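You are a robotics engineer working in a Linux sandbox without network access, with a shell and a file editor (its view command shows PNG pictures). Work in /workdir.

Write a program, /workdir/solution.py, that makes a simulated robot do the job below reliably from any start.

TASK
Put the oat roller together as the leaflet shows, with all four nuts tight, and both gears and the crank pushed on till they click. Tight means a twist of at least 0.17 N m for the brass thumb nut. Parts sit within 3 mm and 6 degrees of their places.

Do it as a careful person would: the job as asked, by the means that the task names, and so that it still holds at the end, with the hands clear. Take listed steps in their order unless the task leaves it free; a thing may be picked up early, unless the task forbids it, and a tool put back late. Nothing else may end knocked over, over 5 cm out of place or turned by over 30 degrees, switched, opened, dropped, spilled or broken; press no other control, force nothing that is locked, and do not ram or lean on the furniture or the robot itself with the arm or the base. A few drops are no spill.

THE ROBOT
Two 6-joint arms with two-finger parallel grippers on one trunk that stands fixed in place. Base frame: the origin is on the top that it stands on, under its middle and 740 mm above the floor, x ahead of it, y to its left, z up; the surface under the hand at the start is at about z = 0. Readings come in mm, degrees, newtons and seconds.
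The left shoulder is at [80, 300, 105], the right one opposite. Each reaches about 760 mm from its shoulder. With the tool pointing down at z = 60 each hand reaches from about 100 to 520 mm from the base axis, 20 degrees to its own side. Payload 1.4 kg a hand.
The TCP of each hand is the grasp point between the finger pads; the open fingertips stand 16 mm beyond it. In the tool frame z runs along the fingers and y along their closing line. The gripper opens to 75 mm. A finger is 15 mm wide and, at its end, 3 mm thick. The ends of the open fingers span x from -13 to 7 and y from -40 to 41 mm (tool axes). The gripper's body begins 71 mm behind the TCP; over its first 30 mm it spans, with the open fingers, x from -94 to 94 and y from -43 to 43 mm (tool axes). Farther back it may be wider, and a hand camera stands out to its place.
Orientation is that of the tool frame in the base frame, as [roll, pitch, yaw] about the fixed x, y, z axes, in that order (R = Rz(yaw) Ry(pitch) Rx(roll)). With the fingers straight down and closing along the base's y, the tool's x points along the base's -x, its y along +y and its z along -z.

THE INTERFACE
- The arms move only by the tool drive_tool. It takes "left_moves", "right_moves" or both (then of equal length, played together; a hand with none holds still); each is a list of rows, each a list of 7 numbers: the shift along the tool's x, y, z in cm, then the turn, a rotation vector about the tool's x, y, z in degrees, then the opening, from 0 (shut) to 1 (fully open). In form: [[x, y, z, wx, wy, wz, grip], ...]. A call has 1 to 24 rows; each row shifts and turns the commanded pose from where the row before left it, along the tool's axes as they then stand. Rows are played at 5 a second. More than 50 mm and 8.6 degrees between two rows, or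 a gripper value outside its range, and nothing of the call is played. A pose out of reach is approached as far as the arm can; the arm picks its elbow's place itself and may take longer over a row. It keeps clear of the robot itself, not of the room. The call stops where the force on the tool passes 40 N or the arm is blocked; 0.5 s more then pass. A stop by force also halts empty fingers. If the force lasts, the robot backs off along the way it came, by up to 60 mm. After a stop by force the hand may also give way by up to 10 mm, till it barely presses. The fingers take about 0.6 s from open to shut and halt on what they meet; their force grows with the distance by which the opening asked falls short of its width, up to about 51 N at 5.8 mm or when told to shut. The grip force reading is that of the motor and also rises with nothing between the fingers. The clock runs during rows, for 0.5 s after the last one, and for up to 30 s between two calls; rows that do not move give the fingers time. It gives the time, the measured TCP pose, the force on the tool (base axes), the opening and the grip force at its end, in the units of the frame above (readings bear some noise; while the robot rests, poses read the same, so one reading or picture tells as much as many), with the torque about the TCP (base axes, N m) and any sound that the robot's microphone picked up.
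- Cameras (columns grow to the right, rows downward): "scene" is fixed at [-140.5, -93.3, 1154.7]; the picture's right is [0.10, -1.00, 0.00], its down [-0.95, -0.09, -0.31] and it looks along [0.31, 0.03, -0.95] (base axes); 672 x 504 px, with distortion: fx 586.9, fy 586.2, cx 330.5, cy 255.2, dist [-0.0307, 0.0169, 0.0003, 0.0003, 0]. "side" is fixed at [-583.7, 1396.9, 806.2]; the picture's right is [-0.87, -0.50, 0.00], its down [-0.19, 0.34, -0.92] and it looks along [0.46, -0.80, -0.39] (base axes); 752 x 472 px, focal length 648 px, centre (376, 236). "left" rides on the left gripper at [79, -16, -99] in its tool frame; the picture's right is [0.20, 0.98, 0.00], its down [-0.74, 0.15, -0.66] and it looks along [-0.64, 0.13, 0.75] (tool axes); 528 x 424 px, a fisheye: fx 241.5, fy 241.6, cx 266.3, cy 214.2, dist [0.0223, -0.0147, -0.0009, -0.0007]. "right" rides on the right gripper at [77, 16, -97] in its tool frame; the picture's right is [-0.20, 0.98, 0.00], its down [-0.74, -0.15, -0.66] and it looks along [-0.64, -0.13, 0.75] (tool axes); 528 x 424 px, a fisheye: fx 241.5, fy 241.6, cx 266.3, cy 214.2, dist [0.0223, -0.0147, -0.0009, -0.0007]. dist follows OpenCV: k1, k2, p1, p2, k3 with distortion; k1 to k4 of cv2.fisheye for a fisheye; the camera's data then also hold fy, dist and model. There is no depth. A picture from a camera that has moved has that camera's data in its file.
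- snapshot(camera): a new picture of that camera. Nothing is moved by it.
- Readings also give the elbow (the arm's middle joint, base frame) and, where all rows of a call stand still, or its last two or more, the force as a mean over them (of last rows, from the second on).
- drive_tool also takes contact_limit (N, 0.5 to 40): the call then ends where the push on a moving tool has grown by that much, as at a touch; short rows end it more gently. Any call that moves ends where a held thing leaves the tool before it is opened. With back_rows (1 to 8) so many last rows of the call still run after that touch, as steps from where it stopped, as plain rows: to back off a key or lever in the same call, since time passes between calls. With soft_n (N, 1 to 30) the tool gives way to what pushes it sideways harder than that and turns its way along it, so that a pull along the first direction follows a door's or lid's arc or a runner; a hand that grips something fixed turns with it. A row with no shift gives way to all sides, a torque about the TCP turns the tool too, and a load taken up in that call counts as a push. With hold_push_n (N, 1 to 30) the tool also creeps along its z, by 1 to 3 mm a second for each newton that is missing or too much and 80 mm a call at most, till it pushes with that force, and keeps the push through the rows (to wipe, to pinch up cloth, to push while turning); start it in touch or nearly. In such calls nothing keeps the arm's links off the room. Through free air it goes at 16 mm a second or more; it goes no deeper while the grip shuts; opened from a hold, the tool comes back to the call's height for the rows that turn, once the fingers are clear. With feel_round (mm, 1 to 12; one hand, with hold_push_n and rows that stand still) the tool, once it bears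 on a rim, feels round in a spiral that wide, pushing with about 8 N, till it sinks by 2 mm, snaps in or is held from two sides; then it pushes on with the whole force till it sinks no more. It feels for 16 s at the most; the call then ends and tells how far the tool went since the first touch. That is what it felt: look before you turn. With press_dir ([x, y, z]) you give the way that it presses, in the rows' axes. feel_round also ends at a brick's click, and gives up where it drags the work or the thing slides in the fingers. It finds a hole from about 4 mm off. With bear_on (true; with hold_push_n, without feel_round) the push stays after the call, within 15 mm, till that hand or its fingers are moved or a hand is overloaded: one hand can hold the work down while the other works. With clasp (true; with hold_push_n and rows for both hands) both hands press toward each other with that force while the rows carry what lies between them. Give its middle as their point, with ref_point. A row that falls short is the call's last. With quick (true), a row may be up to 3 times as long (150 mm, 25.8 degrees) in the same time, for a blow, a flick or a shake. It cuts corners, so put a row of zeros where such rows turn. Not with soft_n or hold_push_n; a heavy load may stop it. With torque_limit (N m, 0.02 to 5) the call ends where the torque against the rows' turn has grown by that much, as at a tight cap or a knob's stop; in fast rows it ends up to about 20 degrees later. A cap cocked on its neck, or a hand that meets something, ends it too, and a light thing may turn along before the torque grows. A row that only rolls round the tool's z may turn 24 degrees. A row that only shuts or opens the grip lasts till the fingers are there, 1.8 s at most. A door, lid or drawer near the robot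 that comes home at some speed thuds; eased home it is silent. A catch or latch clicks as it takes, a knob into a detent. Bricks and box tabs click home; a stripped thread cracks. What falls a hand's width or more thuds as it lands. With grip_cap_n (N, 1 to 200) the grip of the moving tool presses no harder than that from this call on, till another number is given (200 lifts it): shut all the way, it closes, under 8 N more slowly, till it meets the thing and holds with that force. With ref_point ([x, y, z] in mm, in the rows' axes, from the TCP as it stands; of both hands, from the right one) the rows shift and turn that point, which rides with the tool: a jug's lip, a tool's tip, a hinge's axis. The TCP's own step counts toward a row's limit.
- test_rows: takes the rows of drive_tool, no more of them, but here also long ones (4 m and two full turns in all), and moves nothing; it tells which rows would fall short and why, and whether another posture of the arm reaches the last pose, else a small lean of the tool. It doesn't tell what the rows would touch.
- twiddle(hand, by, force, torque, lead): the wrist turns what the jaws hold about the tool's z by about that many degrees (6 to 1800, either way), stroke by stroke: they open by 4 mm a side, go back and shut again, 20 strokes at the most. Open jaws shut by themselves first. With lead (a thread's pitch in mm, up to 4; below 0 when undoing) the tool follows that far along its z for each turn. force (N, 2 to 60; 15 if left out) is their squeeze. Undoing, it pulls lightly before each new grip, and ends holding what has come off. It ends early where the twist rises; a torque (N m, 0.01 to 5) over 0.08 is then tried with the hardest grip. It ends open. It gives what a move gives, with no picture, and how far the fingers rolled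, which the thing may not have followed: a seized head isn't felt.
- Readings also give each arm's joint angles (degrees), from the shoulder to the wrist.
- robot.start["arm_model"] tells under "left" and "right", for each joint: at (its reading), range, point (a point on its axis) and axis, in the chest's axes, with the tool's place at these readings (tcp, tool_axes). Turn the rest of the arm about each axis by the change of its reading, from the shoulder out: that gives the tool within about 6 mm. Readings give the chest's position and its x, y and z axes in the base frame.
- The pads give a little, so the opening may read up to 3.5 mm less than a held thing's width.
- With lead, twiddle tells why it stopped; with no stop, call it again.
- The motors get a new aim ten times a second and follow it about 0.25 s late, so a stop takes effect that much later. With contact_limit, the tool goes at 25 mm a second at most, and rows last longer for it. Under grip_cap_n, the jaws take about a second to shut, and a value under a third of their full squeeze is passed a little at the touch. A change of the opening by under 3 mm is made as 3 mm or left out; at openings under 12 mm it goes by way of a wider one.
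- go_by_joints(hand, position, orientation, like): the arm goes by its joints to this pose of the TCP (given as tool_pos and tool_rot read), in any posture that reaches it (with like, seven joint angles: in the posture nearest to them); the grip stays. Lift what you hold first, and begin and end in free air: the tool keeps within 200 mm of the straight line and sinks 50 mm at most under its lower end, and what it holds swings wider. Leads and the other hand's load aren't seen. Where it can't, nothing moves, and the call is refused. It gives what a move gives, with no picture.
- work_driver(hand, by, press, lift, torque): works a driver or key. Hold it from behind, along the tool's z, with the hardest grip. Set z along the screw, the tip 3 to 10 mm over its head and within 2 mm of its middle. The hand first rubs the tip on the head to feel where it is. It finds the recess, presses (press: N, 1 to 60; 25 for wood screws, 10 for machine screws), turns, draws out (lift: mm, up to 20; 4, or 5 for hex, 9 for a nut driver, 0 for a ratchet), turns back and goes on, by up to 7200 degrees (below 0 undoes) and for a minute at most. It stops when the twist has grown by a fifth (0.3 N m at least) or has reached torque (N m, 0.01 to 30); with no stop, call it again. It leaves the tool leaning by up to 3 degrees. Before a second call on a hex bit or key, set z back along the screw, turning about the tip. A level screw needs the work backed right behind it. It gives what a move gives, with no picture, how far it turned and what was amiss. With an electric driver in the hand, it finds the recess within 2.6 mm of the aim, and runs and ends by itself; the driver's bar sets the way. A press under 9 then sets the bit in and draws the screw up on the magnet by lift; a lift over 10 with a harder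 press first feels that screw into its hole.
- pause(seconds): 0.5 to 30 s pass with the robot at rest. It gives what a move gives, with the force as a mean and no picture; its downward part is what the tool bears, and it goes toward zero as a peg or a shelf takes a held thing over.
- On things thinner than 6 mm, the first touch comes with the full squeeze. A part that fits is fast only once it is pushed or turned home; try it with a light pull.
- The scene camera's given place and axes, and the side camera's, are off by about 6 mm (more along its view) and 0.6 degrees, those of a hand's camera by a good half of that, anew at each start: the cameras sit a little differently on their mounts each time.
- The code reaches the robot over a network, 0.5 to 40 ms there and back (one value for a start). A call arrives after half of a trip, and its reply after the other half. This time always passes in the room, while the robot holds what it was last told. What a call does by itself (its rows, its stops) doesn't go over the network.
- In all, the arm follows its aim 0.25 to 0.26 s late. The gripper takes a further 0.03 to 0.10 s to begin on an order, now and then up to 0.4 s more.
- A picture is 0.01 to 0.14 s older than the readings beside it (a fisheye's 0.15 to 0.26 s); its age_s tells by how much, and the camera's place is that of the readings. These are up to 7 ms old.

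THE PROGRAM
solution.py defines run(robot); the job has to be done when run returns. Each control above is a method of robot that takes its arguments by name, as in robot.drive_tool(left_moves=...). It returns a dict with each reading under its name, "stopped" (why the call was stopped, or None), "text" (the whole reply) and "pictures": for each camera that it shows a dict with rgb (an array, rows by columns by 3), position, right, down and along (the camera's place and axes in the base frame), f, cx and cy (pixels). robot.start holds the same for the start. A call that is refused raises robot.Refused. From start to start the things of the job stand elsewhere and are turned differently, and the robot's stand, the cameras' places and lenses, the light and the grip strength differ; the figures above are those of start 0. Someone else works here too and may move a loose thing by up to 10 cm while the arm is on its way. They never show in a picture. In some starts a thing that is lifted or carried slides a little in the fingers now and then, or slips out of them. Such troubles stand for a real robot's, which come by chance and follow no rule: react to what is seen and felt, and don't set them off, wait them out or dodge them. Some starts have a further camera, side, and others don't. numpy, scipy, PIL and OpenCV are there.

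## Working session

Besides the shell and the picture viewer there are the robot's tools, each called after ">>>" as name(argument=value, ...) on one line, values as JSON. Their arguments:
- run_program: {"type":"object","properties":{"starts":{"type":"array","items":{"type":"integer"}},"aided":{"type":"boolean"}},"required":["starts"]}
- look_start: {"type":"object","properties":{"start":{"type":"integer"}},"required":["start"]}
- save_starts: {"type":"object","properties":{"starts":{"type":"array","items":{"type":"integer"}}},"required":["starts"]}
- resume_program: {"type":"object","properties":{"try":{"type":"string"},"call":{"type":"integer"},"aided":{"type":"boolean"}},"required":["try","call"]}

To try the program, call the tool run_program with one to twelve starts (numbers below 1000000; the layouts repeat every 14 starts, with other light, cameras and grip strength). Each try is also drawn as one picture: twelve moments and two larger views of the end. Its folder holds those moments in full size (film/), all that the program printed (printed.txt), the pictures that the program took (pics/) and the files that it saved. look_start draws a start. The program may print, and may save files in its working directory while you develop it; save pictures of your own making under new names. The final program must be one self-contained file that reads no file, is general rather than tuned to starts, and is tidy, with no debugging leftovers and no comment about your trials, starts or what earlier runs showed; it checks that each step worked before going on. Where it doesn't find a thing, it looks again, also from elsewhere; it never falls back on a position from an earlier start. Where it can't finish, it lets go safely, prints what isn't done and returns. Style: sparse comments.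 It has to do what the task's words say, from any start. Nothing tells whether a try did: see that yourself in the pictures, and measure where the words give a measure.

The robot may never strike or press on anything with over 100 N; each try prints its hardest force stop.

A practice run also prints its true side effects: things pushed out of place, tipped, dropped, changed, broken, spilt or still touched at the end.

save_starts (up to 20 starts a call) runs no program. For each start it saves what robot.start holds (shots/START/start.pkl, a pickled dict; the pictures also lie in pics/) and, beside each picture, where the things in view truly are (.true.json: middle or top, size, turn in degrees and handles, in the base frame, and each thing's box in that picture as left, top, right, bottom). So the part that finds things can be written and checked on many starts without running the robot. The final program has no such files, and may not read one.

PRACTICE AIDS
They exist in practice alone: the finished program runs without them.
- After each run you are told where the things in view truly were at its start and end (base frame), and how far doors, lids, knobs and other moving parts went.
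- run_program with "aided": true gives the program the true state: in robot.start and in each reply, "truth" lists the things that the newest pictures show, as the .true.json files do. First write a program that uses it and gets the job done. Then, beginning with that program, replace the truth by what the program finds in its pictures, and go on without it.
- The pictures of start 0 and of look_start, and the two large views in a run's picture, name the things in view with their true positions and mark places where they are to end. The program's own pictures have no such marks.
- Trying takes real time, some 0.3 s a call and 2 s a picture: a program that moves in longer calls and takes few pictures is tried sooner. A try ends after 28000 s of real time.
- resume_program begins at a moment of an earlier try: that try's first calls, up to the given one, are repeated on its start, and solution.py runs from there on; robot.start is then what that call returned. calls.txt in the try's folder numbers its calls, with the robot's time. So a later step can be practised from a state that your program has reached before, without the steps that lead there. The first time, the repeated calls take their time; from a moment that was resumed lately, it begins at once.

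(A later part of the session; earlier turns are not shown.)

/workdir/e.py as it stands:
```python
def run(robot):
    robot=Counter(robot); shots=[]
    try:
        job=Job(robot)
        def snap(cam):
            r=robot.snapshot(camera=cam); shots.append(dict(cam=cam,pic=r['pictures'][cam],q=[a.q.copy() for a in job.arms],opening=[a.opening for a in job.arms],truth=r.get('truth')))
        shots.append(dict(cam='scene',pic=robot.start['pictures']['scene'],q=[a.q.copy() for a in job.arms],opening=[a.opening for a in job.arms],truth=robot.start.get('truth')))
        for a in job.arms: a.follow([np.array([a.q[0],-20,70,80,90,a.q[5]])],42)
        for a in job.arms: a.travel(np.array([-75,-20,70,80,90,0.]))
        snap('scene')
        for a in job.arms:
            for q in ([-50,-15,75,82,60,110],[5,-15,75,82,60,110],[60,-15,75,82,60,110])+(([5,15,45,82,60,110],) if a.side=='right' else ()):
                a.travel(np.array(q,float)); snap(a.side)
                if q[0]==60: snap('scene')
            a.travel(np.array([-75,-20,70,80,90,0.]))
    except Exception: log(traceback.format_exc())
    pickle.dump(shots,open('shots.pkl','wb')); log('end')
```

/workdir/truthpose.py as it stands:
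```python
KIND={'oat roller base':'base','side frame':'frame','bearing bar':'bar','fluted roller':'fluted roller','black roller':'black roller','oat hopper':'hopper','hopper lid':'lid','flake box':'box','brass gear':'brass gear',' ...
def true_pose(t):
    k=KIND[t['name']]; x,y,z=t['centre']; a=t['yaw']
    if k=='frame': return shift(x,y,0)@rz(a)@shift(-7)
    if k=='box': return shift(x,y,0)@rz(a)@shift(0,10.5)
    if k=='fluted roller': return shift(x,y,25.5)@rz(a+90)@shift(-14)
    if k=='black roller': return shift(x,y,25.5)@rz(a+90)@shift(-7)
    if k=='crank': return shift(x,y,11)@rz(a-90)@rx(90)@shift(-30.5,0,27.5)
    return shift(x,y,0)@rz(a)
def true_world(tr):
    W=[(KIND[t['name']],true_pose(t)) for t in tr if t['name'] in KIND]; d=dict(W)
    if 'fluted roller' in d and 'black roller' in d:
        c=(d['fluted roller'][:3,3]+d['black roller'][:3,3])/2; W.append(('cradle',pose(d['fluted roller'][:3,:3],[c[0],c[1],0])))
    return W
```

```bash
cd /workdir && ls && wc -l src/*.py && cat mk.sh
```

```text
ba1.pkl
ba1.py
ba2.pkl
ba2.py
ba_lib.py
col.py
dev.py
dims.py
e.py
ed.py
exp_lib.py
fd.py
fing.py
fs.py
kin1.py
kin2.py
kin3.py
lib0.py
m1.py
m2.py
m3.py
m4.py
mk.sh
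mkx.sh
mock.py
more
ov.py
ov2.py
pics
runs
seatpaths.pkl
shots
solution.py
src
start0
sv.py
t1.py
t2.py
t3.py
t4.py
tr.py
truthpose.py
v
vw.py
   231 src/a_geom.py
   137 src/b_shape.py
    67 src/c_view.py
   132 src/d_parts.py
   412 src/e_world.py
   226 src/g_plan.py
   244 src/h_find.py
   125 src/h_marm.py
   264 src/i_job.py
   272 src/j_kit.py
   119 src/k_haul.py
   108 src/z_dev.py
  2337 total
cat src/*.py truthpose.py e.py > solution.py
```

```bash
cd /workdir && cat src/a_geom.py src/b_shape.py src/c_view.py
```

```text
from functools import cached_property, lru_cache
from itertools import islice, product

import cv2
import numpy as np
from scipy.linalg import block_diag
from scipy.spatial import ConvexHull, cKDTree
from scipy.spatial.distance import cdist
from scipy.spatial.transform import Rotation


# ---------------------------------------------------------------- poses

def unit(v):
    v = np.asarray(v, float)
    return v / (np.linalg.norm(v, axis=-1, keepdims=True) + 1e-12)


def rotvec(w):
    return cv2.Rodrigues(np.asarray(w, float))[0]


def log_rot(R):
    return Rotation.from_matrix(R).as_rotvec()


def pose(R=None, p=(0, 0, 0)):
    T = np.eye(4)
    if R is not None:
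        T[:3, :3] = R
    T[:3, 3] = p
    return T


def shift(x=0.0, y=0.0, z=0.0):
    return pose(None, (x, y, z))


def turn(axis, deg):
    a = np.radians(deg)
    i, j = (axis + 1) % 3, (axis + 2) % 3
    T = np.zeros(np.shape(a) + (4, 4))
    T[..., axis, axis] = T[..., 3, 3] = 1
    T[..., i, i] = T[..., j, j] = np.cos(a)
    T[..., j, i] = np.sin(a)
    T[..., i, j] = -T[..., j, i]
    return T


def rx(deg):
    return turn(0, deg)


def ry(deg):
    return turn(1, deg)


def rz(deg):
    return turn(2, deg)


def inv(T):
    return np.linalg.inv(T)


def apply(T, P):
    P = np.asarray(P, float)
    if T.ndim == 2:
        return P @ T[:3, :3].T + T[:3, 3]
    return P @ np.swapaxes(T[..., :3, :3], -1, -2) + (T[..., None, :3, 3] if P.ndim > 1 else T[..., :3, 3])


def moved(T, d):
    T = T.copy()
    T[..., :3, 3] += d
    return T


def nudge(T, twist):
    """T moved by a small turn and shift given in its own frame."""
    return T @ pose(rotvec(twist[:3]), twist[3:])


def twist_of(T):
    return np.r_[log_rot(T[:3, :3]), T[:3, 3]]


def adjoint(T):
    R = T[:3, :3]
    return np.block([[R, np.zeros((3, 3))], [np.cross(T[:3, 3], R.T).T, R]])


def gap(A, B):
    """Distance (mm) and angle (degrees) between two poses."""
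    c = (np.trace(A[:3, :3].T @ B[:3, :3]) - 1) / 2
    return float(np.linalg.norm(A[:3, 3] - B[:3, 3])), float(np.degrees(np.arccos(np.clip(c, -1, 1))))


def blend(A, B, t):
    R = A[:3, :3] @ rotvec(t * log_rot(A[:3, :3].T @ B[:3, :3]))
    return pose(R, (1 - t) * A[:3, 3] + t * B[:3, 3])


def yaw_of(T):
    return float(np.degrees(np.arctan2(T[1, 0] - T[0, 1], T[0, 0] + T[1, 1])))


def wrap(deg):
    return (deg + 180.0) % 360.0 - 180.0


DOWN = ry(180)


# ---------------------------------------------------------------- cameras

class Lens:
    def __init__(self, pic):
        self.fx, self.fy = pic['f'], pic.get('fy', pic['f'])
        self.cx, self.cy = pic['cx'], pic['cy']
        self.fish = pic.get('model') == 'fisheye'
        self.k = np.zeros(5)
        if pic.get('dist') is not None:
            self.k[:len(pic['dist'])] = pic['dist']
        self.h, self.w = pic['rgb'].shape[:2]

    def _bend(self, x, y):
        k1, k2, p1, p2, k3 = self.k
        r2 = np.minimum(x * x + y * y, 2.0)
        g = 1 + r2 * (k1 + r2 * (k2 + r2 * k3))
        return (x * g + 2 * p1 * x * y + p2 * (r2 + 2 * x * x),
                y * g + p1 * (r2 + 2 * y * y) + 2 * p2 * x * y)

    def _swell(self, t):
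        t2 = np.minimum(t * t, 2.2)
        k = self.k
        return 1 + t2 * (k[0] + t2 * (k[1] + t2 * (k[2] + t2 * k[3])))

    def project(self, P):
        P = np.asarray(P, float)
        x, y, z = P[..., 0], P[..., 1], P[..., 2]
        if self.fish:
            r = np.sqrt(x * x + y * y) + 1e-9
            t = np.arctan2(r, z)
            s = t * self._swell(t) / r
            x, y = x * s, y * s
        else:
            z = np.maximum(z, 1e-3)
            x, y = self._bend(x / z, y / z)
        return np.stack([self.cx + self.fx * x, self.cy + self.fy * y], -1)

    def rays(self, uv):
        uv = np.asarray(uv, float)
        a, b = (uv[..., 0] - self.cx) / self.fx, (uv[..., 1] - self.cy) / self.fy
        if self.fish:
            r = np.sqrt(a * a + b * b) + 1e-9
            t = r
            for _ in range(8):
                t = r / self._swell(t)
            return np.stack([a / r * np.sin(t), b / r * np.sin(t), np.cos(t)], -1)
        x, y = a, b
        for _ in range(8):
            u, v = self._bend(x, y)
            x, y = x + a - u, y + b - v
        return unit(np.stack([x, y, np.ones_like(x)], -1))


def camera_pose(pic):
    u, _, vt = np.linalg.svd(np.array([pic['right'], pic['down'], pic['along']], float).T)
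    return pose(u @ vt, pic['position'])


# ---------------------------------------------------------------- arm kinematics

UPPER, FORE, WRIST = 264.0, np.array([60.0, 245.0]), 74.0
TCP_FROM_WRIST = np.array([44.2, 0.0, 166.2])
STRAIGHT = float(np.degrees(np.arctan2(*FORE)))
Q_LOW = np.array([-148.0, -88, 2, -88, 2, -118])
Q_HIGH = np.array([173.0, 118, 175, 88, 178, 118])


class Chain:
    """Joints: yaw, three pitches, wrist swing, wrist roll."""

    def __init__(self, side):
        self.sign = -1.0 if side == 'left' else 1.0
        self.foot = np.array([60.0, -300.0 * self.sign, 104.8])

    def frames(self, q):
        q = np.moveaxis(np.asarray(q, float), -1, 0)
        F = [shift(*self.foot) @ rz(self.sign * q[0])]
        F.append(F[-1] @ shift(20) @ ry(q[1]))
        F.append(F[-1] @ shift(z=UPPER) @ ry(q[2]))
        F.append(F[-1] @ shift(-FORE[0], 0, FORE[1]) @ ry(q[3]))
        F.append(F[-1] @ shift(z=WRIST) @ rx(self.sign * (q[4] - 90)))
        F.append(F[-1] @ rz(self.sign * q[5]))
        return F

    def forward(self, q):
        return self.frames(q)[-1] @ shift(*TCP_FROM_WRIST)

    def axes(self, F):
        return [s * f[..., :3, k] for f, k, s in zip(F, (2, 1, 1, 1, 0, 2), (self.sign, 1, 1, 1, self.sign, self.sign))]

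    def effort(self, q, point, force):
        """Joint torques (N m) that put a force (base axes) on a point given in the tool frame."""
        F = self.frames(q)
        p = apply(F[-1], TCP_FROM_WRIST + point)
        return np.stack([np.sum(a * np.cross(p - f[..., :3, 3], force), -1) for f, a in zip(F, self.axes(F))], -1) / 1000

    def inverse(self, T):
        """Joint angles for one pose or a stack of poses, and the least margin to a limit (degrees)."""
        R = T[..., :3, :3]
        w = T[..., :3, 3] - R @ TCP_FROM_WRIST - self.foot
        yaw = np.arctan2(w[..., 1], w[..., 0])
        c, s = np.cos(yaw)[..., None], np.sin(yaw)[..., None]
        out, across, up = c * R[..., 0, :] + s * R[..., 1, :], c * R[..., 1, :] - s * R[..., 0, :], R[..., 2, :]
        pitch = np.arctan2(out[..., 2], up[..., 2]) % (2 * np.pi)
        swing = -np.arcsin(np.clip(across[..., 2], -1, 1))
        roll = np.arctan2(across[..., 0], across[..., 1])
        r = np.hypot(w[..., 0], w[..., 1]) - 20 - WRIST * np.sin(pitch)
        z = w[..., 2] - WRIST * np.cos(pitch)
        fore, kink = np.hypot(*FORE), np.arctan2(*FORE)
        cos_elbow = (r * r + z * z - UPPER ** 2 - fore ** 2) / (2 * UPPER * fore)
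        elbow = np.arccos(np.clip(cos_elbow, -1, 1))
        shoulder = np.arctan2(r, z) - np.arctan2(fore * np.sin(elbow), UPPER + fore * np.cos(elbow))
        q = np.degrees(np.stack([self.sign * yaw, shoulder, elbow + kink, pitch - shoulder - elbow - kink,
                                 np.pi / 2 + self.sign * swing, self.sign * roll], -1))
        margin = np.minimum(q - Q_LOW, Q_HIGH - q).min(-1)
        stretch = np.where(cos_elbow < 1, np.degrees(elbow) - 8, -8 - 100 * (cos_elbow - 1))
        return q, np.minimum(margin, stretch)


# ---------------------------------------------------------------- shapes

PAINTS = ('table', 'dark', 'green', 'red', 'brass', 'white', 'steel', 'wood')


class Shape:
    """A union of convex solids, with sampled creases, cylinder limbs and surface points."""

    def __init__(self, step=2.5):
        self.step = step
        self.solids, self.corners, self.paint = [], [], []
        self.lines, self.marks, self.rods = [], [], []

    def _along(self, a, b):
        a, b = np.asarray(a, float), np.asarray(b, float)
        n = int(np.linalg.norm(b - a) / self.step + 0.63) or 1
        return a + np.outer((np.arange(n) + 0.5) / n, b - a), np.tile(unit(b - a), (n, 1))

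    def _circle(self, centre, axis, r, n=None):
        n = n or max(12, int(2 * np.pi * r / self.step))
        u, v = np.eye(3)[(axis + 1) % 3], np.eye(3)[(axis + 2) % 3]
        t = 2 * np.pi * (np.arange(n)[:, None] + 0.5) / n
        return centre + r * (np.cos(t) * u + np.sin(t) * v), np.cos(t) * v - np.sin(t) * u

    def loft(self, a, b, paint, creases=True):
        """The convex solid between two matching polygons."""
        a, b = np.asarray(a, float), np.asarray(b, float)
        a2, b2 = np.roll(a, -1, 0), np.roll(b, -1, 0)
        normals = unit(np.vstack([np.cross(a, a2).sum(0), np.cross(b, b2).sum(0), np.cross(b2 - a, b - a2)]))
        corners = np.vstack([a, b])
        normals *= np.sign(np.sum(normals * (np.vstack([a[0], b[0], a]) - corners.mean(0)), 1))[:, None]
        self.solids.append(np.c_[normals, -(corners @ normals.T).max(0)])
        self.corners.append(corners)
        self.paint.append(paint)
        if creases:
            for ends in ((a, a2), (b, b2), (a, b)):
                self.lines += [self._along(p, q) for p, q in zip(*ends)]
        return self

    def prism(self, axis, lo, hi, outline, paint):
        return self.loft(*[[np.roll([h, *p], axis) for p in outline] for h in (lo, hi)], paint)

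    def box(self, x, y, z, paint):
        return self.prism(2, *z, [(x[0], y[0]), (x[1], y[0]), (x[1], y[1]), (x[0], y[1])], paint)

    def rod(self, axis, lo, hi, r, paint, at=(0, 0), r_hi=None, rims=(True, True)):
        ends, radii = [np.roll([h, *at], axis).astype(float) for h in (lo, hi)], (r, r_hi or r)
        self.loft(*[self._circle(e, axis, s, 12 if r < 8 else 20)[0] for e, s in zip(ends, radii)], paint, False)
        self.lines += [self._circle(e, axis, s) for e, s, rim in zip(ends, radii, rims) if rim]
        if r_hi is None:
            centres, axes = self._along(*ends)
            self.rods.append(np.c_[centres, axes, np.full(len(centres), r)])
        return self

    def hole(self, axis, level, r, at=(0, 0)):
        self.marks.append(self._circle(np.roll([level, *at], axis), axis, r))
        return self

    def depth(self, P):
        """Signed distance (a lower bound) of points from each solid."""
        return np.maximum.reduceat(P @ self.planes[:, :3].T + self.planes[:, 3], self.first, -1)

    def done(self):
        self.planes = np.vstack(self.solids)
        self.first = np.cumsum([0] + [len(s) for s in self.solids[:-1]])
        self.hull = np.vstack(self.corners)
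        self.middle = (self.hull.min(0) + self.hull.max(0)) / 2
        self.radius = np.linalg.norm(self.hull - self.middle, axis=1).max()
        P, D = (np.vstack(x) for x in zip(*self.lines))
        u = unit(np.cross(D, [0.31, 0.53, 0.79]))
        t = np.arange(16)[:, None, None] * np.pi / 8
        inside = self.depth(P + 0.7 * (np.cos(t) * u + np.sin(t) * np.cross(D, u))).min(-1) < 1e-6
        count = inside.sum(0)
        crease = (count < 7) | ((count > 9) & (count < 15))
        P, D = (np.vstack(x) for x in zip((P[crease], D[crease]), *self.marks))
        rods = np.vstack(self.rods) if self.rods else np.zeros((0, 7))
        self.point = np.vstack([P, rods[:, :3], rods[:, :3]])
        self.along = np.vstack([D, rods[:, 3:6], rods[:, 3:6]])
        self.limb = np.r_[np.zeros(len(P)), rods[:, 6], -rods[:, 6]]
        return self

    @cached_property
    def skin(self):
        """Points on the outer surface, and the paint at each."""
        points, paints, pitch = [], [], max(2.0, self.step / 3)
        for corners, paint in zip(self.corners, self.paint):
            a, b = np.split(corners, 2)
            a2, b2 = np.roll(a, -1, 0), np.roll(b, -1, 0)
            quads = list(zip(a, a2, b, b2))
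            quads += [(p, q, cap.mean(0), cap.mean(0)) for cap, cap2 in ((a, a2), (b, b2)) for p, q in zip(cap, cap2)]
            for p, q, r, s in quads:
                u = np.linspace(0, 1, int(max(np.linalg.norm(q - p), np.linalg.norm(s - r)) / pitch) + 2)[:, None]
                v = np.linspace(0, 1, int(np.linalg.norm(r - p) / pitch) + 2)[:, None, None]
                points.append(((1 - v) * (p + u * (q - p)) + v * (r + u * (s - r))).reshape(-1, 3))
                paints.append(np.full(len(points[-1]), PAINTS.index(paint)))
        P, paints = np.vstack(points), np.concatenate(paints)
        keep = np.unique(np.round(P / (1.5 * pitch)).astype(int), axis=0, return_index=True)[1]
        keep = keep[self.depth(P[keep]).min(1) > -0.3]
        return P[keep], paints[keep]

    @cached_property
    def balls(self):
        """Spheres (x, y, z, radius) that cover the surface."""
        P = self.skin[0]
        cell = np.unique(np.round(P / 24).astype(int), axis=0, return_inverse=True)[1].ravel()
        groups = [P[cell == k] for k in range(cell.max() + 1)]
        centres = [(g.min(0) + g.max(0)) / 2 for g in groups]
        return np.array([[*c, np.linalg.norm(g - c, axis=1).max()] for c, g in zip(centres, groups)])

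    def edges(self, eye):
        """Edge points as seen from eye (in the shape's frame)."""
        v = eye - self.point
        v -= self.along * np.sum(v * self.along, 1)[:, None]
        s = np.abs(self.limb) / np.maximum(np.linalg.norm(v, axis=1), 2 * np.abs(self.limb) + 1e-6)
        v = unit(v)
        return (self.point + (np.abs(self.limb) * s)[:, None] * v
                + (self.limb * np.sqrt(1 - s * s))[:, None] * np.cross(self.along, v))

    def cast(self, eye, P, swell=0.0):
        """Fraction of the way from eye to each point at which each solid is entered (inf: missed)."""
        a = self.planes[:, :3] @ eye + self.planes[:, 3] - swell
        b = (P - eye) @ self.planes[:, :3].T
        t = -a / np.where(np.abs(b) < 1e-9, 1e-9, b)
        enter = np.maximum.reduceat(np.where(b <= -1e-9, t, 0.0), self.first, 1)
        leave = np.minimum.reduceat(np.where(b > -1e-9, t, np.inf), self.first, 1)
        return np.where(enter < leave, enter, np.inf)

    def hides(self, eye, P, swell=-0.25):
        d = unit(P - eye)
        c = self.middle - eye
        near = np.flatnonzero(np.linalg.norm(c - d * np.maximum(d @ c, 0)[:, None], axis=1) < self.radius + abs(swell))
        out = np.zeros(len(P), bool)
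        if len(near):
            out[near] = self.cast(eye, P[near], swell).min(1) < 1
        return out


# ---------------------------------------------------------------- pictures

def lookup(image, uv, mode=cv2.INTER_LINEAR):
    flat = np.clip(np.asarray(uv, np.float32).reshape(-1, 2), -9, 9000)
    grid = np.zeros((len(flat) // 512 + 1, 512, 2), np.float32)
    grid.reshape(-1, 2)[:len(flat)] = flat
    out = cv2.remap(image, grid, None, mode).reshape(grid.size // 2, -1)[:len(flat)]
    return out.reshape(uv.shape[:-1] + image.shape[2:])


class View:
    def __init__(self, pic):
        self.lens = Lens(pic)
        self.rgb = pic['rgb'][..., :3].astype(np.float32)
        self.soft = cv2.GaussianBlur(self.rgb, (0, 0), 0.5)
        grain = np.abs(self.rgb - cv2.blur(self.rgb, (3, 3)))[self.rgb.sum(2) > 60]
        self.floor = 2.0 + 1.2 * float(np.median(grain))
        self.fields = {}
        self.free = np.ones(self.rgb.shape[:2], np.uint8)

    def field(self, blur):
        """Edge strength with its doubled direction angle, blurred."""
        if not self.fields:
            im = cv2.GaussianBlur(self.rgb, (0, 0), 0.8)
            gx, gy = cv2.Scharr(im, -1, 1, 0) / 32, cv2.Scharr(im, -1, 0, 1) / 32
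            a, b = (gx * gx - gy * gy).sum(2), 2 * (gx * gy).sum(2)
            power = np.hypot(a, b)
            size = np.sqrt(power)
            local = cv2.dilate(size, np.ones((5, 5), np.uint8))
            scale = power / (power + 4 * self.floor ** 2) * size / (local + 1e-3) / (power + 1e-3)
            self.fields[0] = np.dstack([a * scale, b * scale]).astype(np.float32)
        if blur not in self.fields:
            self.fields[blur] = cv2.GaussianBlur(self.fields[0], (0, 0), blur) * np.float32(np.hypot(1, blur))
        return self.fields[blur]

    def inside(self, Pc, uv):
        ok = (uv[..., 0] > 3) & (uv[..., 0] < self.lens.w - 4) & (uv[..., 1] > 3) & (uv[..., 1] < self.lens.h - 4)
        return ok & (unit(Pc)[..., 2] > 0.47) & (lookup(self.free, uv, cv2.INTER_NEAREST) > 0)

    def trace(self, Pc, Dc):
        """Pixels of edge points, their normals, and the pixels moved along these per mm."""
        uv = self.lens.project(Pc)
        J = np.stack([self.lens.project(Pc + 0.05 * e) - uv for e in np.eye(3)], -1) / 0.05
        t = np.einsum('nij,nj->ni', J, Dc)
        n = unit(t)[:, ::-1] * [1, -1]
        return uv, n, np.einsum('ni,nij->nj', n, J), np.linalg.norm(t, axis=1)

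    def peaks(self, uv, n, reach):
        """Offsets along n of the colour edges near uv, and their strengths (0 to 1)."""
        s = np.arange(-reach - 1, reach + 1.01, 0.5)
        line = uv[:, None] + s[:, None] * n[:, None]
        t = (n[:, ::-1] * [1, -1])[:, None]
        profile = sum(lookup(self.soft, line + k * t, cv2.INTER_CUBIC) for k in (-1, 0, 1)) / 3
        g = np.linalg.norm(profile[:, 2:] - profile[:, :-2], axis=2)
        a, b, c = g[:, :-2], g[:, 1:-1], g[:, 2:]
        offset = s[2:-2] + 0.25 * np.clip((a - c) / np.minimum(a - 2 * b + c, -1e-6), -1, 1)
        strength = b * b / (b * b + 6 * self.floor ** 2) * np.sqrt(b / (b.max(1, keepdims=True) + 1e-6))
        return offset, np.where((b >= a) & (b > c) & (b > self.floor), strength, 0.0)


def associate(offset, strength, expected, spread):
    """The likeliest edge for each point, and its weight."""
    like = strength * np.exp(-0.5 * ((offset - expected[:, None]) / spread) ** 2)
    rows, best = np.arange(len(like)), like.argmax(1)
    return offset[rows, best], like[rows, best] ** 2 / (like.sum(1) + 0.1) / 0.9
```

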